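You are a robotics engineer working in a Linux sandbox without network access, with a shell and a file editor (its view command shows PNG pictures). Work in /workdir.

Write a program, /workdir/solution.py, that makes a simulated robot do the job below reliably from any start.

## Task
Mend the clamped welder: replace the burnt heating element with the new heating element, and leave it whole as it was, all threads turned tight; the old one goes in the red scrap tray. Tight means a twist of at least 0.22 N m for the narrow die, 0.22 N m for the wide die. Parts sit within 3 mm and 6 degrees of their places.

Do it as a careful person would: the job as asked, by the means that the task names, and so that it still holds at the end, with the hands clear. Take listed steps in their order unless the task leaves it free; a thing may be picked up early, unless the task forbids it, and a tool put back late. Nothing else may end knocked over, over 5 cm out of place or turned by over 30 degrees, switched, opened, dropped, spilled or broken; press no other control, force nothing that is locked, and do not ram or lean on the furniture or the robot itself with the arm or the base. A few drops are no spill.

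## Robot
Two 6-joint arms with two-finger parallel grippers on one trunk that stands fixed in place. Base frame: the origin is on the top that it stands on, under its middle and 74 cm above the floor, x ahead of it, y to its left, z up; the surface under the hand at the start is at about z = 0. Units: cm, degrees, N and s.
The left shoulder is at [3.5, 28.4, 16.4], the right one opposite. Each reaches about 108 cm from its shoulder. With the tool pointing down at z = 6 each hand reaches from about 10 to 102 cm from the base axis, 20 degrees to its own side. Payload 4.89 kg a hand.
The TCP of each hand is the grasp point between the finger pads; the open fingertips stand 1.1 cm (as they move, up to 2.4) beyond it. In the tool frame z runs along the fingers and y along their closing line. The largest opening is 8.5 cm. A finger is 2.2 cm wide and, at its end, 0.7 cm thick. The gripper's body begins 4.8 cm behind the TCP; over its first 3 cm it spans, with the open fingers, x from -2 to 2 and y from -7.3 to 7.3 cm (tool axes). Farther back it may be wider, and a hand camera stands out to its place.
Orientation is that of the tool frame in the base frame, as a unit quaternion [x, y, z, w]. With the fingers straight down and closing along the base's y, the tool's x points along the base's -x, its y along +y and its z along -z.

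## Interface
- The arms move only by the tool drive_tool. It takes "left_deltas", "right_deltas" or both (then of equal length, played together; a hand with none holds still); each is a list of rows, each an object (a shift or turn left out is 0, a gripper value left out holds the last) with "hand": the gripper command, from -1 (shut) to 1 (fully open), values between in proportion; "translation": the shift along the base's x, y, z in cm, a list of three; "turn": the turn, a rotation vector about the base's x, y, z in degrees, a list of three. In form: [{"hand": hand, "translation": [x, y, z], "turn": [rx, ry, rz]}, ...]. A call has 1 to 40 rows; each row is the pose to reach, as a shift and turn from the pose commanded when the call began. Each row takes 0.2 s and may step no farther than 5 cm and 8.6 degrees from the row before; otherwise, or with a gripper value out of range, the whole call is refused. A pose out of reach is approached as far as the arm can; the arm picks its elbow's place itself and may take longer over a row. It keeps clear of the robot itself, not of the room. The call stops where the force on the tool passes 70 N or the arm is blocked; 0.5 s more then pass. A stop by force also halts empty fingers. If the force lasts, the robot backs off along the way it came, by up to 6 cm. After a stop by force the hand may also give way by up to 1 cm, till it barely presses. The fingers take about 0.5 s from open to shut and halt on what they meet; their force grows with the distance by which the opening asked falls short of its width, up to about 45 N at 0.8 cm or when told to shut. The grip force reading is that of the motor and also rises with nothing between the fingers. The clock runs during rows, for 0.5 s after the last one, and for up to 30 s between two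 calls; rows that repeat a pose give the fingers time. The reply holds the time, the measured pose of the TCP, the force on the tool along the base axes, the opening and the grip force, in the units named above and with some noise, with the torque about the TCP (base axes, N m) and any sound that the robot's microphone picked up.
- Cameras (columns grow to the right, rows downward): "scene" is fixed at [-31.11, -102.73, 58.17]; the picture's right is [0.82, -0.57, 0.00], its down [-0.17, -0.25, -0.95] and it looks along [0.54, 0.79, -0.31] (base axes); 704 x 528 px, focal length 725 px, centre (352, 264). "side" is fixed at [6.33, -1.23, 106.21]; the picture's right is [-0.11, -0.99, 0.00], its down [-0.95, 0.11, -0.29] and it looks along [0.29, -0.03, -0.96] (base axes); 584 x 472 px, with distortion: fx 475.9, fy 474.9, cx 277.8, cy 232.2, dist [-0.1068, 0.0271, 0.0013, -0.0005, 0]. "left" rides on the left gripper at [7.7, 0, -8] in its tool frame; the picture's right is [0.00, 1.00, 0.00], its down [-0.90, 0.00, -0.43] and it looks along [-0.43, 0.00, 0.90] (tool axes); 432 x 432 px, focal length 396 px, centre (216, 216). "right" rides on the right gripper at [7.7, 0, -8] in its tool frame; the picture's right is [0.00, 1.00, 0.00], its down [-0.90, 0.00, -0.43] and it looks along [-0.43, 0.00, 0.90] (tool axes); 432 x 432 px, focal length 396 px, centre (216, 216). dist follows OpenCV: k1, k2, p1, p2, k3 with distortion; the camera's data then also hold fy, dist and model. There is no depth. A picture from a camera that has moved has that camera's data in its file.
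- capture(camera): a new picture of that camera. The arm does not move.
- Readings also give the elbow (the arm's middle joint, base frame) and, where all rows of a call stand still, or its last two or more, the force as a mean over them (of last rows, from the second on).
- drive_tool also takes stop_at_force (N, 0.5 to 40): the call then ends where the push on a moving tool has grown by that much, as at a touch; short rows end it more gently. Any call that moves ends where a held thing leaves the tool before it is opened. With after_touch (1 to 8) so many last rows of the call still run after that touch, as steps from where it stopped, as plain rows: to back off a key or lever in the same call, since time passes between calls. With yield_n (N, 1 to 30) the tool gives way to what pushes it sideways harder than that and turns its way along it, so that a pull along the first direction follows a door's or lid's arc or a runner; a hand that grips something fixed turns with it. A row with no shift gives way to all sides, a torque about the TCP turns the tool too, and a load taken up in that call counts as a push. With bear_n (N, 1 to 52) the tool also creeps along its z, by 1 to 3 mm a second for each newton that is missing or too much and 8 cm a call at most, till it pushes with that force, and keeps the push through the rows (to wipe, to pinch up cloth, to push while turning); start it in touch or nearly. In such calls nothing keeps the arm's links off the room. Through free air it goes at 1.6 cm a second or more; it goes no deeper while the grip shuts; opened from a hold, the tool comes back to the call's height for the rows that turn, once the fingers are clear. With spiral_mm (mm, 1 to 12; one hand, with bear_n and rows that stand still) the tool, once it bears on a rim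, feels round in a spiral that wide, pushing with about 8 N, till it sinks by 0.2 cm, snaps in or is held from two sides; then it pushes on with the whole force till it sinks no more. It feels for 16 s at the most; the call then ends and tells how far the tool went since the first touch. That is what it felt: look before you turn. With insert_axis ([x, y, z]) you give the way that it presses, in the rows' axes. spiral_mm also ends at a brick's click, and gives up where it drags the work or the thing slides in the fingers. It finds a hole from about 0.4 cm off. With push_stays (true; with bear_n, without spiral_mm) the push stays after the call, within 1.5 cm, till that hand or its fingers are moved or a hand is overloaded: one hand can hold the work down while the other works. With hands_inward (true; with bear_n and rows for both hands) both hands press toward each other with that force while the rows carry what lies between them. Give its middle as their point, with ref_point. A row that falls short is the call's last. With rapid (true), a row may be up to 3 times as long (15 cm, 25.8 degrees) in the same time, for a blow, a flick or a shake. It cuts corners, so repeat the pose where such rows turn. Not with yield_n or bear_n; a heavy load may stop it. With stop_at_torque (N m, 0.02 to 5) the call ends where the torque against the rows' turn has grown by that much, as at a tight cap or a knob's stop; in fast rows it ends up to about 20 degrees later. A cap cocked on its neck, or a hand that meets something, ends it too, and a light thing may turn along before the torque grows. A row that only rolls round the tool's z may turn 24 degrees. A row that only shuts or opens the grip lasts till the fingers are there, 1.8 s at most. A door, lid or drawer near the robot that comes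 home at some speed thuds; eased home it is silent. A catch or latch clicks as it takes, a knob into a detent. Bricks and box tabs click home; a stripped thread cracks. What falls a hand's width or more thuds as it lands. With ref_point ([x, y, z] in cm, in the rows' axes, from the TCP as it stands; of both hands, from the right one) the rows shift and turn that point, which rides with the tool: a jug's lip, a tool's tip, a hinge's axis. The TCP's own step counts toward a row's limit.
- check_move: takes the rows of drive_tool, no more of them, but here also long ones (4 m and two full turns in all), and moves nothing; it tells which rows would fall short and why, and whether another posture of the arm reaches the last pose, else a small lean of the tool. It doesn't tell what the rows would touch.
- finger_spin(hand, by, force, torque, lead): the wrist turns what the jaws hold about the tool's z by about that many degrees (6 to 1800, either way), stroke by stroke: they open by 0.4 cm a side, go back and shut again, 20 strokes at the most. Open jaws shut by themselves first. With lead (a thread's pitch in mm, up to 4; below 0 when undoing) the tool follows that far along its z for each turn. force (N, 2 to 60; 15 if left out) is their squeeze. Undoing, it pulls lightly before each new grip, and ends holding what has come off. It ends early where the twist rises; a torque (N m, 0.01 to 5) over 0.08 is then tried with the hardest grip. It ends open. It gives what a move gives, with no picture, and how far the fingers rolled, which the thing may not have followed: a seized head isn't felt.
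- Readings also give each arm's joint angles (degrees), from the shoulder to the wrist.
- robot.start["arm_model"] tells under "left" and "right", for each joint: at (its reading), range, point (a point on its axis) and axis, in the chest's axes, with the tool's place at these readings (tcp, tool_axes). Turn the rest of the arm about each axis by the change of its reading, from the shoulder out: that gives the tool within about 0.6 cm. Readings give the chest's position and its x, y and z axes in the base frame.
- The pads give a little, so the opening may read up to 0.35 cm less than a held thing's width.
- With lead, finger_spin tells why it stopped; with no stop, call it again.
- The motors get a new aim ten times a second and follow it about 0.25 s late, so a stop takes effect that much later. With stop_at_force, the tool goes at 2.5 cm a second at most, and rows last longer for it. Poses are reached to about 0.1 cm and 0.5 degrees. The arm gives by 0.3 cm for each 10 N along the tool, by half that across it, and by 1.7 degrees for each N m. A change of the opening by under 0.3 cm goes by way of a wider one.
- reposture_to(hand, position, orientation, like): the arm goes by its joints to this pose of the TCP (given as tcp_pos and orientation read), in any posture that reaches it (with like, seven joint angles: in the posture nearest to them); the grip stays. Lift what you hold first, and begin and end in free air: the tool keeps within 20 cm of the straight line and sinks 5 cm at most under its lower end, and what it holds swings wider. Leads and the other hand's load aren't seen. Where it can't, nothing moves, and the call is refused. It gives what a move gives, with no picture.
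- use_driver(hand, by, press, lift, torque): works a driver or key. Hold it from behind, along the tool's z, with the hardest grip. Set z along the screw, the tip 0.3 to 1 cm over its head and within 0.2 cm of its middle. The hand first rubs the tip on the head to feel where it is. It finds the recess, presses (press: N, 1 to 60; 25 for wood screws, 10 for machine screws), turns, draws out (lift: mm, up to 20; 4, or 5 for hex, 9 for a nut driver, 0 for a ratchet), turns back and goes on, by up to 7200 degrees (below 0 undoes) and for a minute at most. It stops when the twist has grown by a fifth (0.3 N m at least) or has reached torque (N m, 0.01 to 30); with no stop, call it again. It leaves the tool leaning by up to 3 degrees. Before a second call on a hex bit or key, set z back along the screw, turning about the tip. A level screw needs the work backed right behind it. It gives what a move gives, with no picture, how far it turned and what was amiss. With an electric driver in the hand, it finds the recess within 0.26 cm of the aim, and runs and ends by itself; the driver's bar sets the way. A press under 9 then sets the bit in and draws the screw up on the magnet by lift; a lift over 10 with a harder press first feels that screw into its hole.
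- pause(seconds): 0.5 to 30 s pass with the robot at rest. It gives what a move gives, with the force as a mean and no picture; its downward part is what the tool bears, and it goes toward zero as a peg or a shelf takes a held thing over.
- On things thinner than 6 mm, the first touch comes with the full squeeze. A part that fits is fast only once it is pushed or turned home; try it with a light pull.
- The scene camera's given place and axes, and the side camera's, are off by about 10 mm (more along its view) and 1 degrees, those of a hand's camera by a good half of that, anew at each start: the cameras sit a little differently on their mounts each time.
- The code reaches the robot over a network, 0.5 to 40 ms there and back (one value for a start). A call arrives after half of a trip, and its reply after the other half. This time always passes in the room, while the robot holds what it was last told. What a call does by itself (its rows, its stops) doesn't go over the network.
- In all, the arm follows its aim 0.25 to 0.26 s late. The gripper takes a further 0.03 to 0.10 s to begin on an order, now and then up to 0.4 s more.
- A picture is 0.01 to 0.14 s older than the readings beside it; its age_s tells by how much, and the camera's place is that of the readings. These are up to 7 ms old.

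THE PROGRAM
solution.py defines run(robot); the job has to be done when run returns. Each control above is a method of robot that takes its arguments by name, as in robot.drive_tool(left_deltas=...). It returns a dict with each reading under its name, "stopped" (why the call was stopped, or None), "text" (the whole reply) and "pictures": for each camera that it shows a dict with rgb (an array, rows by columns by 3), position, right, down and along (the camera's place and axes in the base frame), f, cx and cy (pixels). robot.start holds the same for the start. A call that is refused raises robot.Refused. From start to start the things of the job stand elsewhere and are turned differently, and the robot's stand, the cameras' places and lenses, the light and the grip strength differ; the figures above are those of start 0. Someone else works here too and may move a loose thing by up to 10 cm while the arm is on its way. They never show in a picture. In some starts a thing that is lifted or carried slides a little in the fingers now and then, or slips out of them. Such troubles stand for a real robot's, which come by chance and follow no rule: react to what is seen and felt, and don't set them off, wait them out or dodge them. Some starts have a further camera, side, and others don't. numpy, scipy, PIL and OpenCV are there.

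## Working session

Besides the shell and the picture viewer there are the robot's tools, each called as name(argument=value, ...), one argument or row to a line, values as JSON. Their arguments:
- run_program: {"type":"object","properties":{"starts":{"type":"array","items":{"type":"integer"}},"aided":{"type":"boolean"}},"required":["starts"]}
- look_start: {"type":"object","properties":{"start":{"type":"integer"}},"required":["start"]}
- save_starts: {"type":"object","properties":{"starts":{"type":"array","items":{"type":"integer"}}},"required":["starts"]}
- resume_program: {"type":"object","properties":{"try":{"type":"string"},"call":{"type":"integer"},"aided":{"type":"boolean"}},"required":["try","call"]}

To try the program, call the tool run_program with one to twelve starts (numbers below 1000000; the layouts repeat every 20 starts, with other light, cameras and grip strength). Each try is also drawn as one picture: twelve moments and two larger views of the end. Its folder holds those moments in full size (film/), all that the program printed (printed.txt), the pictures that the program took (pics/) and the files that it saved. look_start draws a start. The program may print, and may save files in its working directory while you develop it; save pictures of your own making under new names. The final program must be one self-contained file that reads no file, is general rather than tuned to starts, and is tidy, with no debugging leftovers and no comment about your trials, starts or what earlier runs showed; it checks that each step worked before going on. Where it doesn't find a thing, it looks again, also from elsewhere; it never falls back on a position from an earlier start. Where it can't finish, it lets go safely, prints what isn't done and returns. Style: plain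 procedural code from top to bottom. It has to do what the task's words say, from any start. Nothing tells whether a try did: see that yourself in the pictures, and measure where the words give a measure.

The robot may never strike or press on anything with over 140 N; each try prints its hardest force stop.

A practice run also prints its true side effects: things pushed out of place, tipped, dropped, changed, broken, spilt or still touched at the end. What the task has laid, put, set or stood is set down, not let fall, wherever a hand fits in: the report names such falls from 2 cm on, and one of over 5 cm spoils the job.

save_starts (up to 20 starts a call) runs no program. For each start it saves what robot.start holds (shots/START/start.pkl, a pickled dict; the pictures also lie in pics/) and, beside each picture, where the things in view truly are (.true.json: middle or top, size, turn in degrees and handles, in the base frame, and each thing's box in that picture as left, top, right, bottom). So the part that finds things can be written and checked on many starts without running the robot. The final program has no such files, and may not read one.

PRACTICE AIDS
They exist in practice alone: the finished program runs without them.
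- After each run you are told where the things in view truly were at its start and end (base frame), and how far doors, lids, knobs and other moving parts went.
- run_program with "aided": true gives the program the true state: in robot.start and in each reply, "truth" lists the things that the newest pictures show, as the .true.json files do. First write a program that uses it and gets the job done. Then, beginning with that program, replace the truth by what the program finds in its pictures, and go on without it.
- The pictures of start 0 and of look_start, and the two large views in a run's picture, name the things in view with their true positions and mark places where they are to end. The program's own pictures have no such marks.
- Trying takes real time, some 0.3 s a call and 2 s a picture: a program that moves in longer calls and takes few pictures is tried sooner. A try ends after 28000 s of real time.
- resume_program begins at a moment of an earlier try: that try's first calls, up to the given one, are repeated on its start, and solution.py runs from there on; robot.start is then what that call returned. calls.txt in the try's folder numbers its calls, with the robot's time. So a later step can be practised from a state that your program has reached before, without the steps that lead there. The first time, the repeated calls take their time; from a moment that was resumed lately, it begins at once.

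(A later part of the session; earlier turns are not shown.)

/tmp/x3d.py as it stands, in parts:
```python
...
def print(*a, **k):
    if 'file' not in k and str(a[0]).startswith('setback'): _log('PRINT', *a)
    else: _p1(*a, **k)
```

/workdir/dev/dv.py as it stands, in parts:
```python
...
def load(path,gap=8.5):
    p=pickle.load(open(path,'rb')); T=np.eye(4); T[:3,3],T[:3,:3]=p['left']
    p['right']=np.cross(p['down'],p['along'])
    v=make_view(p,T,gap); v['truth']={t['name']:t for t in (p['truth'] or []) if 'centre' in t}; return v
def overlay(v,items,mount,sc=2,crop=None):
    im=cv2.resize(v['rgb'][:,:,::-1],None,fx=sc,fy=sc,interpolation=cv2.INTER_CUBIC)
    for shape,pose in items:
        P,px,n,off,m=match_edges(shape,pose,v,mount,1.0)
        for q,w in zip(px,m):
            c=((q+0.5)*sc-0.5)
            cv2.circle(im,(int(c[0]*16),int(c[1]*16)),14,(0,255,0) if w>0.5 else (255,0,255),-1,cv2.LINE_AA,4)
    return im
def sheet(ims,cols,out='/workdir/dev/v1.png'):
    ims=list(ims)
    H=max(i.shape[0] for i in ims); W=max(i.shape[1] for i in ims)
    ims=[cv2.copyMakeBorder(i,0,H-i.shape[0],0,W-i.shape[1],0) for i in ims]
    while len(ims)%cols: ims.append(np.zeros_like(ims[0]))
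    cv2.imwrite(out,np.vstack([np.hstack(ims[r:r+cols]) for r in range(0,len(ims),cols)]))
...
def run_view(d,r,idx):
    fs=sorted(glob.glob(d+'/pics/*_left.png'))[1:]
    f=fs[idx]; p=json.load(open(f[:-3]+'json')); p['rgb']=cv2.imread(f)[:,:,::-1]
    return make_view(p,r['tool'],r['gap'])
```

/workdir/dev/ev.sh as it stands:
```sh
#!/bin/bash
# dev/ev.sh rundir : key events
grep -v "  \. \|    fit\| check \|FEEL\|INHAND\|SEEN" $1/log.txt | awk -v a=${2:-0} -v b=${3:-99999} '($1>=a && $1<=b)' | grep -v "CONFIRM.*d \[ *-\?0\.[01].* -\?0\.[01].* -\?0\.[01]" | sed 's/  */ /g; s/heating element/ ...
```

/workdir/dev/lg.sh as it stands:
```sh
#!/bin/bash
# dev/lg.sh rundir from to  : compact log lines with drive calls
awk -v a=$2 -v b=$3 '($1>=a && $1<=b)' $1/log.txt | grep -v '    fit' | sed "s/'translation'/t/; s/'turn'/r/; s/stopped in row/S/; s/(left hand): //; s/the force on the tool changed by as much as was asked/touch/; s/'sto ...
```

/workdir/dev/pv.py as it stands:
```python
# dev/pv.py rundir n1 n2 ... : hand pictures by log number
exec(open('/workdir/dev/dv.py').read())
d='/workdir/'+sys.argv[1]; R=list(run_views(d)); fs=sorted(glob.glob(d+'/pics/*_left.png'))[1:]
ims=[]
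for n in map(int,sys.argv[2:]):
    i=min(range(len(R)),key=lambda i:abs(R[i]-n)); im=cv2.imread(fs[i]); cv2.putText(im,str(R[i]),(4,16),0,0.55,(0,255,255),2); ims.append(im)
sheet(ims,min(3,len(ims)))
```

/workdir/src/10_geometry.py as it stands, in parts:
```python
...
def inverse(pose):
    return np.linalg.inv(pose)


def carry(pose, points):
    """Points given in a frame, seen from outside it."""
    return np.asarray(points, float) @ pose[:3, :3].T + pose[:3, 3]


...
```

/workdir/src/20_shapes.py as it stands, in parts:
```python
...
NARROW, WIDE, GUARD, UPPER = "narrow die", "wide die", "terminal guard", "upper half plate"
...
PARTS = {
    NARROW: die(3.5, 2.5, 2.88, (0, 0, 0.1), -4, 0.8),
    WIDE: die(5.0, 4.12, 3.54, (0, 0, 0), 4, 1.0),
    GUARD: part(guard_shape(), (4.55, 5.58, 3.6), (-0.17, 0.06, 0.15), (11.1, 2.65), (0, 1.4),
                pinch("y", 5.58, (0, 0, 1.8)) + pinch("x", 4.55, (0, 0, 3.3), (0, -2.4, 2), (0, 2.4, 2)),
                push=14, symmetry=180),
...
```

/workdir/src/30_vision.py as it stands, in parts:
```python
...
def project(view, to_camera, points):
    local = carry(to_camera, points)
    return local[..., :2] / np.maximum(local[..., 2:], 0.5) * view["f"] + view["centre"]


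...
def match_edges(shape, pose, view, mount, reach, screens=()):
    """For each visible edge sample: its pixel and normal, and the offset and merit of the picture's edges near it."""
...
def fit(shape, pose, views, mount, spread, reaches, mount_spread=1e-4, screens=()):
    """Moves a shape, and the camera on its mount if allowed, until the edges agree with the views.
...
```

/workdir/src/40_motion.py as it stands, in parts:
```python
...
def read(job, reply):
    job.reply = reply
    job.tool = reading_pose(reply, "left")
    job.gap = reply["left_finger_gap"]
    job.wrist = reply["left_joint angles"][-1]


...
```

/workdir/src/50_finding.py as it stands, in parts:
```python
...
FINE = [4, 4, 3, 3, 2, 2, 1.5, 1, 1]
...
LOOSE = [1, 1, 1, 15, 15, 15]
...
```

```bash
cd /workdir; for s in 141 142; do echo == $s; dev/ev.sh runs/033_start$s 170 9999 175 | head -26; done
```

```text
== 141
 174 308.8 DONE terminal guard park
 176 311.7 CONFIRM upper half plate [38.2 -3.05 4.27] y-90.0 t0.1 d [-0.02 -0. 0.06] T [38.2, -3.0, 4.8] y-90.0 t0 z[4.2, 5.4]
 183 321.4 SPOT upper half plate [26.2 -5.07 0.02] y-90.0 t0.0 tool [26.2 -5.07 2.19] y-90.0 t0.0
 184 323.5 DROP upper half plate at 7.0
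 186 325.3 PRINT setback: the upper half plate slipped out of the fingers
 206 348.7 RECOG upper half plate [193, 197, 201, 206] [28.27 -4.06 1.25] y-85.1 t179.3 0.75 804
 206 348.7 LOCATE upper half plate [28.27 -4.06 1.25] y-85.1 t179.3 T [28.3, -4.0, 0.6] y-85.0 t180 z[0.0, 1.2]
 207 348.7 GRIP upper half plate False w 5.6 skew 0.0 up [-0. -0. -1.] tool [28.26 -4.06 2.13] y94.9 t0.7
 209 373.2 CONFIRM upper half plate [28.27 -4.06 1.25] y-85.1 t179.6 d [ 0. -0. 0.01] T [28.3, -4.0, 0.6] y-85.0 t180 z[0.0, 1.2]
 217 386.9 SPOT upper half plate [ 16.2 -20.57 1.22] y90.0 t180.0 tool [ 16.2 -20.57 2.09] y-90.0 t0.0
 242 423.9 RECOG upper half plate [229, 233, 237, 242] [ 16.2 -20.65 1.26] y90.0 t179.2 0.75 810
 242 423.9 LOCATE upper half plate [ 16.2 -20.65 1.26] y90.0 t179.2 T [16.2, -20.6, 0.6] y90.0 t180 z[0.0, 1.2]
 243 423.9 GRIP upper half plate False w 5.6 skew 0.0 up [-0. -0. -1.] tool [ 16.19 -20.64 2.13] y-90.0 t0.8
 246 451.9 CONFIRM upper half plate [ 16.21 -20.65 1.24] y90.0 t179.3 d [-0.01 0. 0.01] T [16.2, -20.6, 0.6] y90.0 t180 z[0.0, 1.2]
 254 466.7 SPOT upper half plate [ 16.2 -20.57 1.22] y90.0 t180.0 tool [ 16.2 -20.57 2.09] y-90.0 t0.0
 277 495.6 RECOG upper half plate [264, 268, 272, 277] [ 16.18 -20.63 1.24] y90.3 t178.7 0.75 813
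 277 495.6 LOCATE upper half plate [ 16.18 -20.63 1.24] y90.3 t178.7 T [16.2, -20.6, 0.6] y90.0 t180 z[0.0, 1.2]
 278 495.6 GRIP upper half plate False w 5.6 skew 0.0 up [-0. -0. -1.] tool [ 16.15 -20.63 2.47] y-89.7 t1.3
 281 523.3 CONFIRM upper half plate [ 16.19 -20.63 1.25] y90.3 t178.6 d [-0. 0.01 -0.01] T [16.2, -20.6, 0.6] y90.0 t180 z[0.0, 1.2]
 289 537.8 SPOT upper half plate [ 16.2 -20.57 1.22] y90.0 t180.0 tool [ 16.2 -20.57 2.44] y-90.0 t0.0
 312 566.3 RECOG upper half plate [299, 303, 307, 312] [ 16.14 -20.46 1.2 ] y89.8 t179.0 0.75 828
 312 566.3 LOCATE upper half plate [ 16.14 -20.46 1.2 ] y89.8 t179.0 T [16.1, -20.4, 0.6] y90.0 t180 z[0.0, 1.2]
 313 566.3 GRIP upper half plate False w 5.6 skew 0.0 up [-0. -0. -1.] tool [ 16.12 -20.46 2.43] y-90.2 t1.0
 316 591.4 CONFIRM upper half plate [ 16.14 -20.47 1.22] y89.8 t179.2 d [-0.01 -0. -0.02] T [16.1, -20.4, 0.6] y90.0 t180 z[0.0, 1.2]
 326 607.6 SPOT upper half plate [ 16.2 -20.57 1.22] y90.0 t180.0 tool [ 16.2 -20.57 2.44] y-90.0 t0.0
 349 637.0 RECOG upper half plate [336, 340, 344, 349] [ 16.19 -20.62 1.26] y89.8 t179.1 0.76 837
== 142
 174 307.1 CONFIRM terminal guard [ 26.16 -16.46 -0. ] y-89.7 t0.3 d [-0.09 -0. -0.03] T [26.2, -16.4, 1.8] y-90.0 t0 z[0.0, 3.7]
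 174 307.1 DONE terminal guard park
 184 320.4 SPOT upper half plate [26.16 -3.05 0.03] y-90.0 t0.0 tool [26.16 -3.05 2.2 ] y-90.0 t0.0
 185 322.0 DROP upper half plate at 3.5
 187 323.9 PRINT setback: the upper half plate slipped out of the fingers
 207 346.4 RECOG upper half plate [194, 198, 202, 207] [27.11 -3.35 1.27] y-93.1 t179.5 0.70 693
 207 346.4 LOCATE upper half plate [27.11 -3.35 1.27] y-93.1 t179.5 T [27.2, -3.3, 0.6] y-93.0 t180 z[0.0, 1.2]
 208 346.4 GRIP upper half plate False w 5.6 skew 0.0 up [-0. -0. -1.] tool [27.11 -3.35 2.15] y86.9 t0.5
 210 372.0 CONFIRM upper half plate [27.11 -3.35 1.28] y-93.1 t179.7 d [ 0. 0. -0.01] T [27.2, -3.3, 0.6] y-93.0 t180 z[0.0, 1.2]
 218 386.8 SPOT upper half plate [ 16.16 -20.55 1.23] y90.0 t180.0 tool [ 16.16 -20.55 2.11] y-90.0 t0.0
 242 422.5 RECOG upper half plate [229, 233, 237, 242] [ 16.06 -20.61 1.27] y90.2 t178.8 0.71 714
 242 422.5 LOCATE upper half plate [ 16.06 -20.61 1.27] y90.2 t178.8 T [16.1, -20.6, 0.6] y90.0 t180 z[0.0, 1.2]
 243 422.5 GRIP upper half plate False w 5.6 skew 0.0 up [-0. -0. -1.] tool [ 16.04 -20.6 2.5 ] y-89.8 t1.2
 246 450.2 CONFIRM upper half plate [ 16.06 -20.61 1.27] y90.2 t179.1 d [-0.01 -0. -0. ] T [16.1, -20.6, 0.6] y90.0 t180 z[0.0, 1.2]
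 254 464.4 SPOT upper half plate [ 16.16 -20.55 1.23] y90.0 t180.0 tool [ 16.16 -20.55 2.46] y-90.0 t0.0
 277 492.3 RECOG upper half plate [264, 268, 272, 277] [ 16.17 -20.55 1.26] y90.3 t178.9 0.73 764
 277 492.3 LOCATE upper half plate [ 16.17 -20.55 1.26] y90.3 t178.9 T [16.2, -20.5, 0.6] y90.0 t180 z[0.0, 1.2]
 278 492.3 GRIP upper half plate False w 5.6 skew 0.0 up [-0. -0. -1.] tool [ 16.15 -20.54 2.49] y-89.7 t1.1
 281 517.4 CONFIRM upper half plate [ 16.17 -20.56 1.28] y90.3 t179.2 d [-0.01 -0. -0.02] T [16.2, -20.5, 0.6] y90.0 t180 z[0.0, 1.2]
 289 532.4 SPOT upper half plate [ 16.16 -20.55 1.23] y90.0 t180.0 tool [ 16.16 -20.55 2.46] y-90.0 t0.0
 312 560.6 RECOG upper half plate [299, 303, 307, 312] [ 16.06 -20.49 1.25] y90.2 t179.1 0.72 723
 312 560.6 LOCATE upper half plate [ 16.06 -20.49 1.25] y90.2 t179.1 T [16.1, -20.5, 0.6] y90.0 t180 z[0.0, 1.2]
 313 560.6 GRIP upper half plate False w 5.6 skew 0.0 up [-0. -0. -1.] tool [ 16.04 -20.48 2.48] y-89.8 t0.9
 316 587.0 CONFIRM upper half plate [ 16.05 -20.49 1.28] y90.2 t179.4 d [-0.01 -0. -0.03] T [16.1, -20.5, 0.6] y90.0 t180 z[0.0, 1.2]
 324 600.8 SPOT upper half plate [ 16.16 -20.55 1.23] y90.0 t180.0 tool [ 16.16 -20.55 2.46] y-90.0 t0.0
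 347 629.8 RECOG upper half plate [334, 338, 342, 347] [ 16.08 -20.48 1.23] y90.2 t178.6 0.72 720
```

```bash
cd /workdir; dev/lg.sh runs/033_start140 186 206 190 | grep -v "check"; python3 dev/pv.py runs/033_start140 172 176 180 185 188 208
```

```text
 186  327.6 GRIP narrow die False w 3.5 skew 0.0 up [0. 0. 1.] tool [20.68 -5.45  2.79] y90.3 t40.1
 187  348.8   . 13 {t: [0.16, 3.61, -17.21], r: [40.36, 0.17, 0.43]} [20.82, -9.42, 7.38] F [0.3, 0.1, -0.3] T [0.03, 0.0, -0.03] g 8.5 0.1 j 161.6 
 188  348.8 CONFIRM narrow die [20.65 -3.11  1.78] y-89.7 t90.1 d [ 0.05  0.02 -0.  ] T [20.7, -4.5, 1.8] y-180.0 t90 z[-0.4, 3.9]
 189  351.4   . 1 {'hand': 0.12} [20.83, -9.43, 7.4] F [0.6, -0.3, 0.2] T [0.01, -0.01, 0.0] g 4.7 0.0 j 161.6 
 190  352.3   . 2 {t: [-0.16, 1.4, -1.5], r: [0.01, -0.12, -0.2]} [20.66, -7.86, 6.08] F [0.7, -0.3, 0.2] T [-0.01, 0.01, -0.01] g 4.7 0.1 j 161.2 
 191  355.1   . 11 {t: [0.0, 2.41, -3.24]} {saf: 8} [20.74, -5.52, 2.81] F [1.1, -0.4, 1.0] T [0.03, 0.02, -0.01] g 4.7 0.1 j 160.5 
 192  356.0   . 2 {t: [-0.08, 0.07, 0.03], r: [0.01, -0.12, -0.2]} [20.63, -5.5, 2.82] F [-0.8, -0.5, 0.8] T [-0.01, 0.02, 0.0] g 4.7 0.0 j 160.5 
 193  357.5   . 1 {'hand': -1.0} [20.6, -5.49, 2.82] F [0.0, -0.6, -0.6] T [0.03, 0.01, 0.0] g 3.39 32.7 j 160.5 
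 194  358.7   . 2 {t: [0.0, 0.0, 0.5]} {saf: 20} [20.59, -5.46, 3.3] F [-0.8, 0.1, -0.6] T [-0.02, 0.0, 0.03] g 3.39 32.6 j 160.5 
 194  358.7 FEEL narrow die False [20.59 -3.08  2.25] y162.7 t89.9 seat [  4.03 -17.55  -3.16]
 195  360.7   . 7 {t: [0.0, 0.0, 2.53]} {saf: 35} [20.58, -5.45, 5.84] F [-0.6, -0.6, 0.1] T [0.02, 0.0, -0.02] g 3.39 32.6 j 160.5 
 195  360.7 FEEL narrow die False [20.59 -3.07  4.79] y164.9 t89.9 seat [  4.02 -17.56  -0.62]
 196  360.7 SPOT narrow die [20.65 -4.55  0.01] y-90.0 t0.0 tool [20.65 -5.61  2.34] y-90.0 t50.0
 197  366.0   . 22 {t: [-1.29, 0.92, 0.77], r: [-24.07, 12.54, -51.47]} [19.32, -4.55, 6.53] F [-0.4, 0.2, -0.7] T [0.02, -0.02, 0.0] g 3.39 32.5 j 102.9 
 198  371.0   . 22 {t: [1.03, 0.63, -0.06], r: [-2.72, 34.11, -63.07]} [20.35, -3.9, 6.58] F [0.8, 0.9, -0.4] T [0.01, 0.0, 0.01] g 3.39 32.2 j 24.0 
 199  374.5   . 15 {t: [0.32, -1.7, -1.16], r: [27.88, 17.23, -60.78]} [20.52, -5.65, 5.35] F [-0.3, -0.3, -0.5] T [-0.02, 0.01, 0.0] g 3.39 32.6 j -15.6 
 200  376.6   . 8 {t: [0.0, 0.0, -2.35]} {saf: 3.5} [20.62, -5.6, 3.06] F [0.2, -0.5, -0.2] T [0.0, -0.01, -0.02] g 3.39 32.3 j -15.7 
 200  376.6 FEEL narrow die False [20.65 -4.57  0.67] y-90.2 t0.4 seat [  5.52 -17.5   -4.74]
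 201  378.6   . 22 {t: [0.0, 0.0, -2.2]} {saf: 3.5} [20.54, -5.57, 2.45] F [0.3, 0.1, 0.1] T [0.02, 0.01, -0.02] g 3.39 32.6 j -15.7 S 7 touch; the c
 201  378.6 FEEL narrow die True [20.57 -4.54  0.06] y-90.2 t0.4 seat [  5.49 -17.58  -5.35]
 202  379.5   . 1 {'hand': 0.06} [20.55, -5.57, 2.44] F [1.0, 0.7, 1.3] T [0.0, -0.05, -0.02] g 4.52 0.0 j -15.7 
 203  380.6   . 3 {t: [-0.06, -4.58, 3.88], r: [-0.0, 0.0, -0.0]} [20.65, -10.26, 6.37] F [0.2, 0.6, 0.2] T [-0.01, 0.0, -0.02] g 4.52 0.0 j -14.6 
 204  381.6   . 1 {'hand': 1.0} [20.64, -10.26, 6.36] F [0.3, 0.3, -0.4] T [-0.04, -0.02, 0.04] g 8.54 0.1 j -14.6 
 206  386.6   . 22 {t: [3.36, 5.72, 19.12], r: [-19.85, -19.0, 88.67]} [23.89, -4.48, 25.55] F [0.2, 0.3, -0.7] T [0.0, 0.02, 0.0] g 8.54 0.1 j 41.6 
```

View /workdir/dev/v1.png

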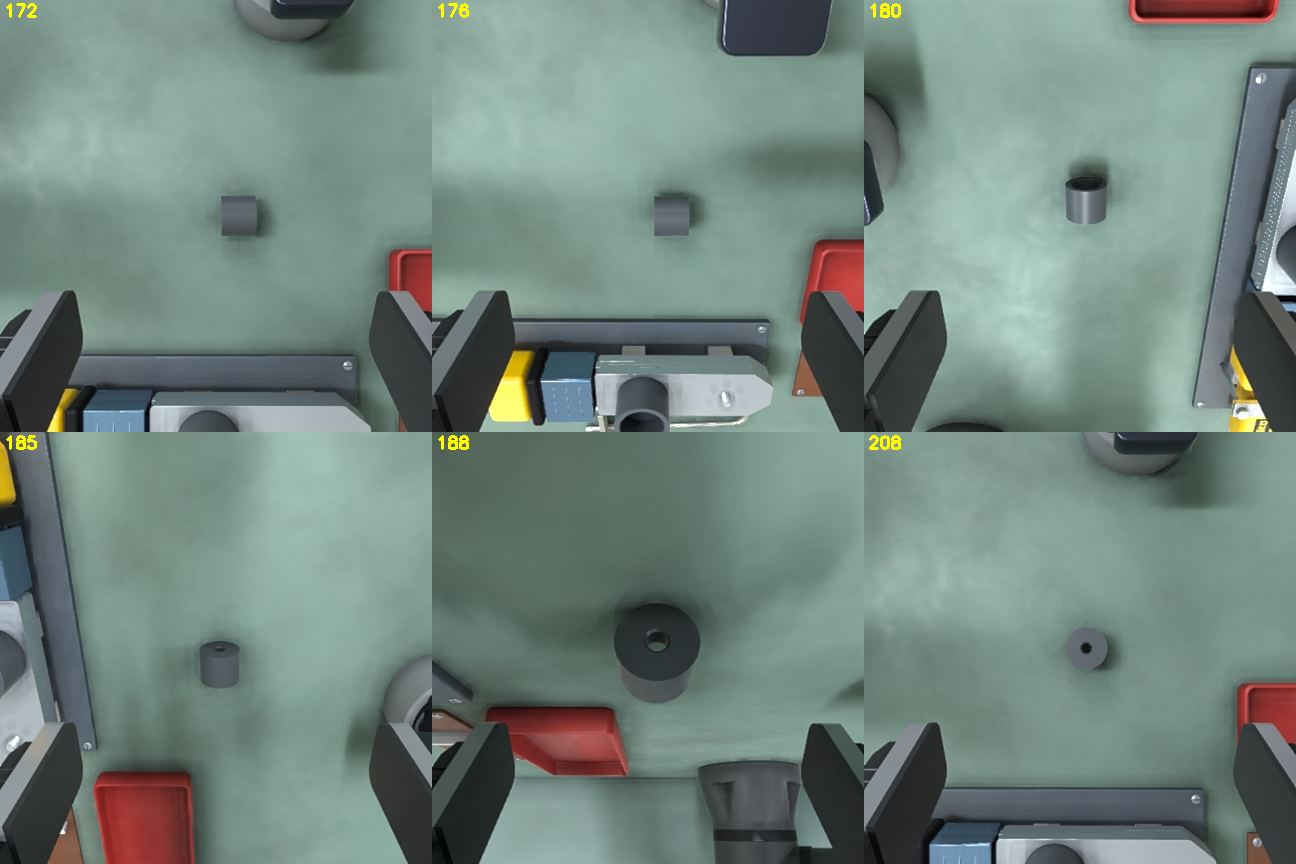

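```bash
cd /workdir; cat > dev/t72.py <<'E'
exec(open('/workdir/dev/dv.py').read())
for f in ['40_motion','50_finding']: exec(open('/workdir/src/%s.py'%f).read())
d='/workdir/runs/033_start140'; R=pickle.load(open(d+'/rec.pkl','rb')); ix={r['n']:i for i,r in enumerate(R)}
vs=[run_view(d,R[ix[n]],ix[n]) for n in (172,176,180,185,188)]; r=R[ix[188]]; m=r['mount']; P=r['places'][NARROW]; th=PARTS[NARROW]
print('last',R[ix[172]]['places'][NARROW][:3,2:].T)
ims=[]
for p in (P,P@th.twin):
    p,_,s=fit(th.shape,p,vs[:4],m,LOOSE,FINE)
    print(p[:3,2:].T,'%.2f'%s,[(len(x),round(float((x-0.45).sum()),1)) for x in [match_edges(th.shape,p,v,m,1)[4] for v in vs]])
    for v in vs[2:]:
        c=project(v,inverse(v['camera']@m),carry(p,[th.middle]))[0].astype(int); w=30 if v is not vs[4] else 60; sc=360//(2*w)
        ims.append(overlay(v,[(th.shape,p)],m,sc)[(c[1]-w)*sc:(c[1]+w)*sc,(c[0]-w)*sc:(c[0]+w)*sc])
sheet(ims,3)
E
python3 dev/t72.py
```

```text
last [[ 0.    1.   -0.  ]
 [20.65 -5.99  1.76]]
[[ 0.01 -1.   -0.  ]
 [20.67 -3.12  1.73]] 0.74 [(148, 50.9), (149, 45.0), (122, 41.0), (148, 32.7), (145, -2.9)]
[[-0.    1.    0.  ]
 [20.68 -6.    1.75]] 0.75 [(122, 40.3), (124, 31.4), (148, 40.5), (122, 47.6), (119, 23.4)]
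```

View /workdir/dev/v1.png

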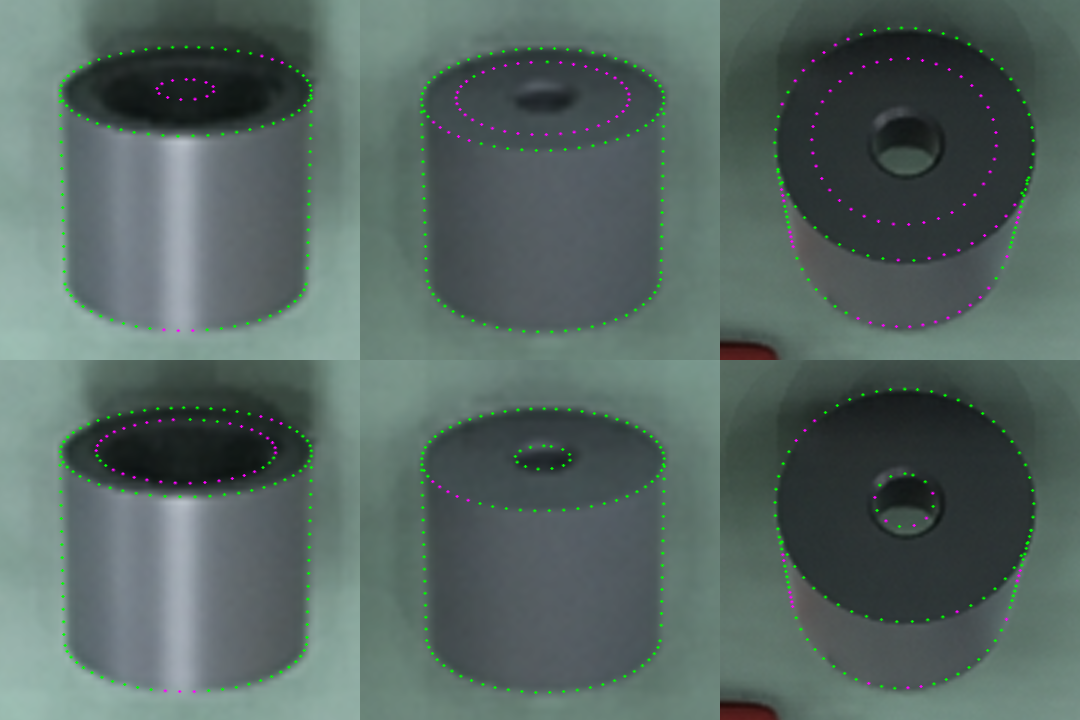

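```bash
cd /workdir; dev/ev.sh runs/033_start147 255 9999 175 | grep -v "RECOG" | head -50; grep -h "70 N\|force on the tool pass\|passed" runs/033_start144/log.txt | cut -c1-260; dev/ev.sh runs/033_start144 36 9999 150 | grep "PRINT\|DROP"
```

```text
 274 456.9 LOCATE porcelain bridge [ 13.39 -24.47 0.09] y-0.8 t2.7 T [13.4, -24.5, 0.6] y179.0 t180 z[0.0, 1.2]
 275 456.9 GRIP porcelain bridge True w 4.4 skew 0.0 up [0. 0. 1.] tool [ 13.68 -24.48 2.48] y-0.8 t2.7
 277 472.7 CONFIRM porcelain bridge [ 13.36 -24.48 0.01] y-0.9 t1.5 d [-0.03 -0. -0.08] T [13.4, -24.5, 0.6] y179.0 t180 z[0.0, 1.2]
 287 485.7 SPOT porcelain bridge [ 16.15 -22.46 -0.01] y-90.0 t0.0 tool [ 16.15 -22.86 2.37] y-90.0 t0.0
 289 489.7 measure_in_hand RAISED the porcelain bridge has shifted in the fingers
 289 489.7 PRINT setback: the porcelain bridge has shifted in the fingers
 290 489.7 SPOT porcelain bridge [ 10.65 -24.96 2.04] y-0.0 t0.0 tool [ 8.28 -24.95 3.81] y-0.2 t49.1
 293 498.4 SPOT porcelain bridge [39.17 20.03 2.02] y90.0 t0.0 tool [39.16 17.67 3.79] y89.8 t49.1
 299 517.4 SPOT porcelain bridge [ 10.65 -24.96 2.04] y-0.0 t0.0 tool [ 8.28 -24.95 3.81] y-0.2 t49.1
 303 528.3 SPOT porcelain bridge [ 19.65 -24.96 2.04] y-0.0 t0.0 tool [ 17.28 -24.95 3.81] y-0.2 t49.1
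 329 575.5 LOCATE porcelain bridge [30.5 14.73 0.52] y74.8 t3.6 T [30.5, 14.6, 1.0] y-105.0 t180 z[0.4, 1.6]
 330 575.5 GRIP porcelain bridge True w 4.4 skew 0.0 up [0. 0. 1.] tool [30.55 14.98 2.91] y74.8 t3.6
 335 596.4 PRINT setback: something is in the way of the fingers at the porcelain bridge
 356 624.9 LOCATE porcelain bridge [30.5 14.72 0.47] y74.9 t3.0 T [30.5, 14.6, 1.0] y-105.0 t180 z[0.4, 1.6]
 357 624.9 GRIP porcelain bridge True w 4.4 skew 0.0 up [0. 0. 1.] tool [30.35 14.22 2.82] y-105.1 t3.0
 369 656.2 SPOT porcelain bridge [ 15.15 -20.96 -0.01] y-90.0 t0.0 tool [ 15.15 -21.36 2.37] y-90.0 t0.0
 379 671.9 DONE porcelain bridge park
 399 702.4 LOCATE scrap tray [18.64 21.51 0.01] y-90.0 t0.3 T [18.7, 21.5, 1.1] y-90.0 t0 z[0.0, 2.2]
 417 735.8 CONFIRM scrap tray [18.66 21.59 -0.12] y-90.1 t0.5 d [-0.01 0. -0.05] T [18.7, 21.5, 1.1] y-90.0 t0 z[0.0, 2.2]
 426 747.1 CONFIRM burnt  [18.65 20.35 0.39] y-90.4 t0.1 d [ 0.04 -0.01 0. ] T [18.7, 20.4, 1.3] y-90.0 t0 z[0.3, 2.3]
 426 747.1 DONE burnt  scrap
 444 769.5 LOCATE new  [39.63 26.89 0.38] y153.6 t1.6 T [39.7, 26.8, 1.1] y154.0 t2 z[-0.2, 2.5]
 445 769.5 GRIP new  True w 4.78 skew 0.0 up [0. 0. 1.] tool [32.86 30.29 3.09] y153.6 t1.6
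 450 810.1 PRINT setback: something is in the way of the fingers at the new 
 471 839.7 LOCATE new  [39.62 26.91 0.42] y153.6 t1.7 T [39.7, 26.8, 1.1] y154.0 t2 z[-0.2, 2.5]
 472 839.7 GRIP new  False w 4.78 skew 0.0 up [-0. 0. 1.] tool [32.94 30.26 2.79] y-26.4 t1.7
 477 880.7 PRINT setback: something is in the way of the fingers at the new 
 497 905.7 LOCATE new  [39.63 26.9 0.38] y153.6 t1.5 T [39.7, 26.8, 1.1] y154.0 t2 z[-0.2, 2.5]
 498 905.7 GRIP new  False w 0.52 skew 0.0 up [-0. -0. 1.] tool [32.95 30.25 3.36] y-116.4 t1.5
 501 943.3 CONFIRM new  [39.64 26.9 0.34] y153.6 t1.7 d [-0.01 -0. -0.04] T [39.7, 26.8, 1.1] y154.0 t2 z[-0.2, 2.5]
 508 958.0 free_spot RAISED there is no room for the new  on the table
 508 958.0 PRINT setback: there is no room for the new  on the table
 508 958.0 free_spot RAISED there is no room for the new  on the table
 508 958.0 free_spot RAISED there is no room for the new  on the table
 508 958.0 free_spot RAISED there is no room for the new  on the table
 531 988.2 LOCATE new  [39.57 26.97 0.45] y153.6 t1.5 T [39.7, 26.9, 1.1] y153.0 t2 z[-0.2, 2.5]
 532 988.2 GRIP new  False w 0.52 skew 0.0 up [-0. -0. 1.] tool [32.9 30.32 3.43] y-116.4 t1.5
 544 1040.1 free_spot RAISED there is no room for the new  on the table
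 544 1040.1 PRINT setback: there is no room for the new  on the table
 544 1040.1 free_spot RAISED there is no room for the new  on the table
 544 1040.1 free_spot RAISED there is no room for the new  on the table
 544 1040.1 free_spot RAISED there is no room for the new  on the table
 567 1069.7 LOCATE new  [39.55 27. 0.44] y153.7 t1.8 T [39.7, 26.9, 1.1] y154.0 t2 z[-0.2, 2.5]
 568 1069.7 GRIP new  False w 0.52 skew 0.0 up [-0. -0. 1.] tool [32.88 30.35 3.44] y-116.3 t1.8
 578 1122.5 free_spot RAISED there is no room for the new  on the table
 578 1122.5 PRINT setback: there is no room for the new  on the table
 578 1122.5 free_spot RAISED there is no room for the new  on the table
 578 1122.5 free_spot RAISED there is no room for the new  on the table
 578 1122.5 free_spot RAISED there is no room for the new  on the table
 601 1152.5 LOCATE new  [39.5 27.06 0.43] y153.6 t1.7 T [39.6, 27.0, 1.1] y154.0 t2 z[-0.2, 2.5]
 147  265.6   . 3 {'translation': [-3.62, -0.0, 0.03], 'turn': [-0.0, -0.0, -3.12]} {} [37.02, -6.46, 10.69] F [-0.1, -0.5, 0.3] T [0.01, -0.04, 0.0] g 6.34 0.4 j 163.5 stopped in row 3 (left hand): the force on the tool passed its limit at 70 N (the readings
 151  269.6   . 22 {'translation': [-11.74, -0.52, -4.72], 'turn': [-0.46, 0.07, -106.34]} {} [37.73, -6.36, 10.72] F [5.0, 2.3, 0.0] T [-0.07, -0.04, 0.05] g 4.89 33.5 j 164.4 stopped in row 4 (left hand): the force on the tool passed its limit at 87 N (the r
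 147 265.6 DROP wide die at 0.0
 149 268.1 PRINT setback: the arm didn't get through
 261 442.9 DROP porcelain bridge at 5.2
 263 444.8 PRINT setback: the porcelain bridge slipped out of the fingers
 412 705.5 PRINT setback: something is in the way of the fingers at the upper half plate
 531 919.5 PRINT wide die: tight at 0.48 N m
 588 1021.6 PRINT narrow die: tight at 0.41 N m
 592 1026.1 PRINT The welder is mended.
```

```bash
cd /workdir; for s in 143 145 146 148 149 159; do echo == $s; dev/ev.sh runs/033_start$s 36 9999 150 | grep "PRINT set\|DROP\|LOCATE.* t[1-9][0-9]" | cut -c1-140; done
```

```text
== 143
 239 405.4 DROP burnt  at 7.1
 241 407.3 PRINT setback: the burnt  slipped out of the fingers
 278 453.3 LOCATE burnt  [31.62 6.31 2.17] y-124.0 t173.4 T [31.6, 6.2, 1.4] y-124.0 t173 z[-0.8, 3.6]
 317 542.0 LOCATE new  [42.93 31.24 1.11] y84.5 t16.4 T [43.1, 31.1, 2.1] y84.0 t16 z[-0.3, 4.4]
 320 571.2 PRINT setback: the new  isn't where it was
== 145
 269 442.2 LOCATE new  [45.36 32.03 1.02] y-72.1 t12.1 T [45.5, 32.1, 1.8] y-72.0 t12 z[-0.3, 4.0]
 361 603.5 DROP terminal guard at 6.9
 363 605.3 PRINT setback: the terminal guard slipped out of the fingers
== 146
 89 160.3 DROP narrow die at 7.1
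 91 162.0 PRINT setback: the narrow die slipped out of the fingers
 112 190.7 LOCATE narrow die [22.46 10.47 2.87] y120.7 t179.7 T [22.5, 10.5, 1.5] y138.0 t180 z[0.0, 2.9]
 148 256.9 LOCATE narrow die [21.88 10.83 1.71] y-90.7 t89.5 T [21.9, 9.4, 1.8] y0.0 t90 z[-0.7, 4.2]
 184 326.3 LOCATE narrow die [21.58 9.42 2.87] y-90.0 t179.8 None
 190 351.9 PRINT setback: the arm didn't get through
 209 372.3 LOCATE narrow die [21.58 9.41 2.89] y-90.0 t179.7 None
 246 441.6 LOCATE narrow die [21.56 10.9 1.73] y-90.9 t89.8 T [21.6, 9.5, 1.8] y0.0 t90 z[-0.7, 4.2]
 282 510.9 LOCATE narrow die [21.6 9.53 2.92] y-90.0 t179.9 T [21.7, 9.6, 1.5] y138.0 t180 z[0.0, 2.9]
 319 583.4 LOCATE narrow die [21.72 10.94 1.72] y-90.3 t89.7 T [21.8, 9.5, 1.8] y0.0 t90 z[-0.7, 4.2]
 355 652.8 LOCATE narrow die [21.53 9.48 2.91] y-90.0 t179.7 T [21.6, 9.5, 1.5] y137.0 t180 z[0.0, 2.9]
 370 694.9 PRINT setback: the narrow die slipped out of the fingers
 480 889.8 DROP terminal guard at 8.7
 482 891.7 PRINT setback: the terminal guard slipped out of the fingers
 502 915.1 LOCATE terminal guard [16.24 -5.65 3.57] y-54.9 t179.9 T [16.3, -5.6, 1.8] y-55.0 t180 z[0.0, 3.7]
 540 988.5 LOCATE terminal guard [20.57 -2.42 2.8 ] y-0.6 t89.9 T [20.7, -0.6, 2.8] y-1.0 t90 z[0.0, 5.6]
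 549 1014.0 PRINT setback: the arm didn't get through
 570 1038.2 LOCATE terminal guard [20.57 -2.44 2.79] y-0.7 t89.9 T [20.7, -0.6, 2.8] y-1.0 t90 z[0.0, 5.6]
 578 1067.9 PRINT setback: the arm didn't get through
 599 1091.8 LOCATE terminal guard [20.58 -2.43 2.79] y-0.5 t89.8 T [20.7, -0.6, 2.8] y-1.0 t90 z[0.0, 5.6]
 631 1137.9 PRINT setback: the arm didn't get through
 705 1251.4 DROP porcelain bridge at 1.8
 707 1253.3 PRINT setback: the porcelain bridge slipped out of the fingers
 742 1308.2 PRINT setback: the porcelain bridge has shifted in the fingers
 775 1349.2 LOCATE porcelain bridge [43.13 -5.34 0.71] y-105.0 t89.5 T [43.2, -5.9, 0.7] y90.0 t90 z[0.0, 1.4]
 829 1452.6 PRINT setback: the porcelain bridge has shifted in the fingers
 860 1495.0 LOCATE porcelain bridge [43.03 -5.87 0.73] y-134.5 t89.5 T [43.1, -5.2, 0.7] y90.0 t90 z[0.0, 1.4]
 974 1691.8 LOCATE new  [41.57 20.5 0.88] y109.1 t23.3 T [41.9, 20.5, 1.7] y109.0 t24 z[-0.4, 3.7]
1014 1785.0 DROP porcelain bridge at 0.0
1016 1786.9 PRINT setback: the porcelain bridge slipped out of the fingers
1036 1809.6 LOCATE porcelain bridge [32.93 -6.14 5.26] y-90.5 t135.7 T [33.0, -5.7, 4.8] y90.0 t43 z[3.9, 5.8]
== 148
 242 408.0 DROP burnt  at 7.2
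 244 409.9 PRINT setback: the burnt  slipped out of the fingers
 283 464.7 LOCATE burnt  [27.66 5.5 2.37] y-108.7 t156.5 T [27.4, 5.6, 1.6] y-109.0 t156 z[-0.8, 3.9]
 332 600.5 DROP new  at 7.2
 334 602.3 PRINT setback: the new  slipped out of the fingers
 425 756.0 PRINT setback: the terminal guard isn't where it was
== 149
 185 323.9 DROP upper half plate at 1.6
 187 325.8 PRINT setback: the upper half plate slipped out of the fingers
 315 570.2 DROP new  at 0.0
 317 572.1 PRINT setback: the new  slipped out of the fingers
 337 595.4 LOCATE new  [34.4 -5.46 4.83] y-112.6 t18.6 T [34.2, -5.3, 5.6] y-113.0 t19 z[3.9, 7.4]
 435 775.9 DROP wide die at 0.1
 437 778.2 PRINT setback: the wide die slipped out of the fingers
 458 802.0 LOCATE wide die [21.88 -6.21 3.51] y117.1 t179.9 T [22.0, -6.2, 1.8] y16.0 t180 z[0.0, 3.5]
 499 878.3 LOCATE wide die [20.66 -7.27 2.51] y90.6 t90.4 T [20.7, -9.1, 2.5] y0.0 t90 z[-0.9, 5.9]
== 159
 269 452.2 LOCATE new  [44.25 31.21 0.87] y-114.9 t19.1 T [44.6, 31.1, 1.7] y-115.0 t18 z[-0.4, 3.8]
 359 618.5 DROP terminal guard at 7.1
 361 620.4 PRINT setback: the terminal guard slipped out of the fingers
 450 774.8 DROP wide die at 7.2
 452 776.6 PRINT setback: the wide die slipped out of the fingers
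```

```bash
cd /workdir; dev/lg.sh runs/033_start147 277 310 170 | grep -v "check\|FEEL"; python3 - <<'E'
import pickle
for s,ns in (('147',(289,)),('146',(742,829))):
    for r in pickle.load(open('/workdir/runs/033_start%s/rec.pkl'%s,'rb')):
        if r['n'] in ns: print(s,r['n'],r['tool'][:3,3].round(2),r['truth'].get('porcelain bridge'))
E
python3 dev/pv.py runs/033_start147 277 289 329; cp dev/v1.png /tmp/a.png; python3 dev/pv.py runs/033_start146 730 742 829; python3 -c "
import cv2,numpy as np
cv2.imwrite('/workdir/dev/v1.png',np.vstack([cv2.imread('/tmp/a.png'),cv2.imread('/workdir/dev/v1.png')]))"
```

```text
 277  472.7 CONFIRM porcelain bridge [ 13.36 -24.48   0.01] y-0.9 t1.5 d [-0.03 -0.   -0.08] T [13.4, -24.5, 0.6] y179.0 t180 z[0.0, 1.2]
 278  474.9   . 1 {'hand': 0.33} [13.32, -24.54, 8.45] F [0.0, -0.5, 0.9] T [0.02, 0.02, -0.01] g 5.69 0.1 j 72.1 
 279  475.8   . 2 {t: [0.28, 0.06, -2.06], r: [-0.02, 1.27, 0.15]} [13.62, -24.43, 6.31] F [-0.3, -0.5, -0.2] T [0.03, 0.0, 0.06] g 5.69 0.0 j 71.7 
 280  478.3   . 10 {t: [0.08, -0.05, -3.91]} {saf: 8} [13.81, -24.52, 2.46] F [-0.4, 0.2, 0.7] T [0.03, 0.04, -0.01] g 5.69 0.1 j 71.6 
 281  479.2   . 2 {t: [-0.11, 0.04, -0.06], r: [0.09, -0.23, -0.3]} [13.68, -24.42, 2.36] F [0.6, 0.6, -0.3] T [0.03, 0.01, -0.02] g 5.69 0.1 j 71.3 
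 282  480.2   . 2 {t: [0.02, -0.04, 0.0], r: [0.0, 0.0, 0.19]} [13.7, -24.55, 2.36] F [0.2, 0.4, 0.3] T [-0.01, 0.01, 0.01] g 5.69 0.0 j 71.9 
 283  481.1   . 2 {t: [0.0, 0.05, 0.0], r: [0.0, 0.0, -0.21]} [13.68, -24.47, 2.42] F [-0.5, 0.4, -0.8] T [0.0, -0.01, 0.0] g 5.69 0.0 j 71.3 
 284  482.5   . 1 {'hand': -1.0} [13.68, -24.47, 2.44] F [0.6, 1.4, 0.5] T [0.01, -0.03, 0.0] g 4.4 28.7 j 71.3 
 285  483.7   . 2 {t: [0.0, 0.0, 0.5]} {saf: 20} [13.72, -24.49, 2.89] F [1.0, 0.3, -0.3] T [-0.02, -0.03, -0.02] g 4.4 28.6 j 71.3 
 286  485.7   . 7 {t: [0.0, 0.0, 2.52]} {saf: 35} [13.7, -24.43, 5.45] F [0.0, 0.2, 0.2] T [0.0, 0.01, 0.0] g 4.4 28.9 j 71.3 
 287  485.7 SPOT porcelain bridge [ 16.15 -22.46  -0.01] y-90.0 t0.0 tool [ 16.15 -22.86   2.37] y-90.0 t0.0
 288  489.7   . 17 {t: [2.45, 1.59, -0.06], r: [1.16, 1.14, -89.14]} [16.17, -22.87, 5.32] F [0.8, 0.3, -0.1] T [-0.01, 0.01, 0.02] g 4.4 28.7 j -20.6 
 289  489.7 measure_in_hand RAISED the porcelain bridge has shifted in the fingers
 289  489.7 PRINT setback: the porcelain bridge has shifted in the fingers
 290  489.7 SPOT porcelain bridge [ 10.65 -24.96   2.04] y-0.0 t0.0 tool [  8.28 -24.95   3.81] y-0.2 t49.1
 291  494.3   . 22 {t: [-7.56, -1.56, 0.41], r: [-34.97, -27.16, 72.13]} [9.44, -23.96, 5.89] F [-0.1, 0.5, -0.4] T [-0.01, 0.06, 0.01] g 4.4 28.7 j 38.3 
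 292  498.4   . 18 {t: [6.73, 1.09, -0.57], r: [25.54, 12.21, -48.73]} [16.2, -22.87, 5.37] F [0.7, -0.8, -0.1] T [-0.03, -0.04, 0.0] g 4.4 29.2 j -20.4 
 293  498.4 SPOT porcelain bridge [39.17 20.03  2.02] y90.0 t0.0 tool [39.16 17.67  3.79] y89.8 t49.1
 294  504.1   . 22 {t: [13.15, 34.82, 1.1], r: [-0.0, -0.0, -0.0]} [29.34, 12.01, 6.45] F [0.4, 0.7, 0.2] T [-0.04, -0.02, 0.0] g 4.4 28.7 j -58.2 
 295  509.0   . 22 {t: [1.69, 8.06, -0.53], r: [-20.49, -19.44, 91.06]} [31.06, 19.99, 5.9] F [-0.5, 0.8, -0.6] T [-0.01, 0.05, 0.0] g 4.4 29.2 j 26.7 
 296  513.9   . 22 {t: [0.91, -2.16, 2.81], r: [14.39, -16.02, 72.85]} [31.94, 17.89, 8.77] F [0.7, 0.1, -1.2] T [0.02, 0.01, 0.05] g 4.4 29.1 j 131.2 
 297  516.4   . 10 {t: [7.21, -0.19, -1.95], r: [3.73, -0.1, 13.64]} [39.15, 17.67, 6.81] F [-2.7, 0.6, 4.3] T [-0.09, -0.24, -0.04] g 4.4 28.8 j 139.5 
 298  517.4   . 9 {t: [0.0, 0.0, -2.41]} {saf: 3.5} [39.18, 17.66, 6.81] F [-0.4, 0.2, -0.2] T [0.03, 0.02, -0.02] g 4.4 29.1 j 139.6 S 2 touch; the c
 299  517.4 SPOT porcelain bridge [ 10.65 -24.96   2.04] y-0.0 t0.0 tool [  8.28 -24.95   3.81] y-0.2 t49.1
 300  522.6   . 22 {t: [-21.67, -28.72, 0.3], r: [-0.0, 0.0, -22.83]} [17.4, -11.01, 7.09] F [0.2, 0.6, 0.0] T [-0.01, 0.0, -0.02] g 4.4 28.5 j 153.6 
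 301  523.7   . 22 {t: [-9.21, -14.22, -0.32], r: [0.27, 0.1, -58.79]} [15.74, -14.21, 7.03] F [0.1, -0.7, -0.5] T [-0.01, 0.02, -0.01] g 4.4 29.2 j 153.3 
 302  528.3   . 20 {t: [15.07, 28.66, 4.35], r: [-0.23, -0.2, 22.6]} [30.81, 14.4, 11.44] F [-0.1, 0.2, 0.2] T [0.03, -0.01, 0.0] g 4.4 28.8 j 146.1 
 303  528.3 SPOT porcelain bridge [ 19.65 -24.96   2.04] y-0.0 t0.0 tool [ 17.28 -24.95   3.81] y-0.2 t49.1
 304  533.4   . 22 {t: [-10.79, -36.26, -2.24], r: [0.0, 0.0, -22.45]} [21.02, -18.61, 10.04] F [0.2, 0.5, 0.6] T [0.01, 0.0, 0.02] g 4.4 29.0 j 152.6 
 305  538.0   . 20 {t: [9.27, 31.28, 1.31], r: [-0.25, 0.08, 18.6]} [30.26, 12.71, 11.42] F [0.2, 0.5, -0.1] T [0.01, 0.03, 0.02] g 4.4 29.0 j 146.5 
 306  540.9   . 29 {t: [0.0, 0.0, -11.44]} {saf: 5} [30.3, 12.64, 7.42] F [0.4, -0.4, -1.6] T [0.04, 0.03, -0.01] g 4.4 29.1 j 146.3 S 12 touch; the 
 307  542.2   . 1 {'hand': 0.29} [30.3, 12.65, 7.42] F [0.3, 0.2, -0.4] T [0.02, -0.01, -0.01] g 5.56 0.2 j 146.4 
 308  543.3   . 3 {t: [-0.44, -4.47, 3.97], r: [-0.0, 0.0, -0.0]} [29.83, 8.26, 11.34] F [1.2, 0.1, -0.4] T [-0.03, 0.01, -0.01] g 5.56 0.0 j 149.9 
 309  544.2   . 1 {'hand': 1.0} [29.83, 8.26, 11.34] F [-0.2, 0.6, 0.6] T [0.01, 0.01, -0.01] g 8.52 0.1 j 149.9 
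 310  545.6   . 4 {t: [-0.27, -3.0, 3.83], r: [0.0, -0.0, -0.0]} [29.6, 5.23, 15.2] F [-0.1, -0.4, -0.1] T [0.0, -0.01, -0.01] g 8.52 0.1 j 151.6 
147 289 [ 16.17 -22.87   5.32] {'name': 'porcelain bridge', 'centre': [16.2, -22.5, 3.5], 'size': [1.4, 4.4, 1.2], 'yaw': 90.0, 'tilt': 179, 'foot_top_z': [2.9, 4.2]}
146 742 [ 17.56 -12.04   5.39] {'name': 'porcelain bridge', 'centre': [17.6, -11.7, 3.7], 'size': [1.4, 4.4, 1.2], 'yaw': -90.0, 'tilt': 5, 'foot_top_z': [3.0, 4.3]}
146 829 [ 15.18 -25.01   5.36] {'name': 'porcelain bridge', 'centre': [15.2, -24.5, 3.5], 'size': [1.4, 4.4, 1.2], 'yaw': 90.0, 'tilt': 0, 'foot_top_z': [2.9, 4.2]}
```

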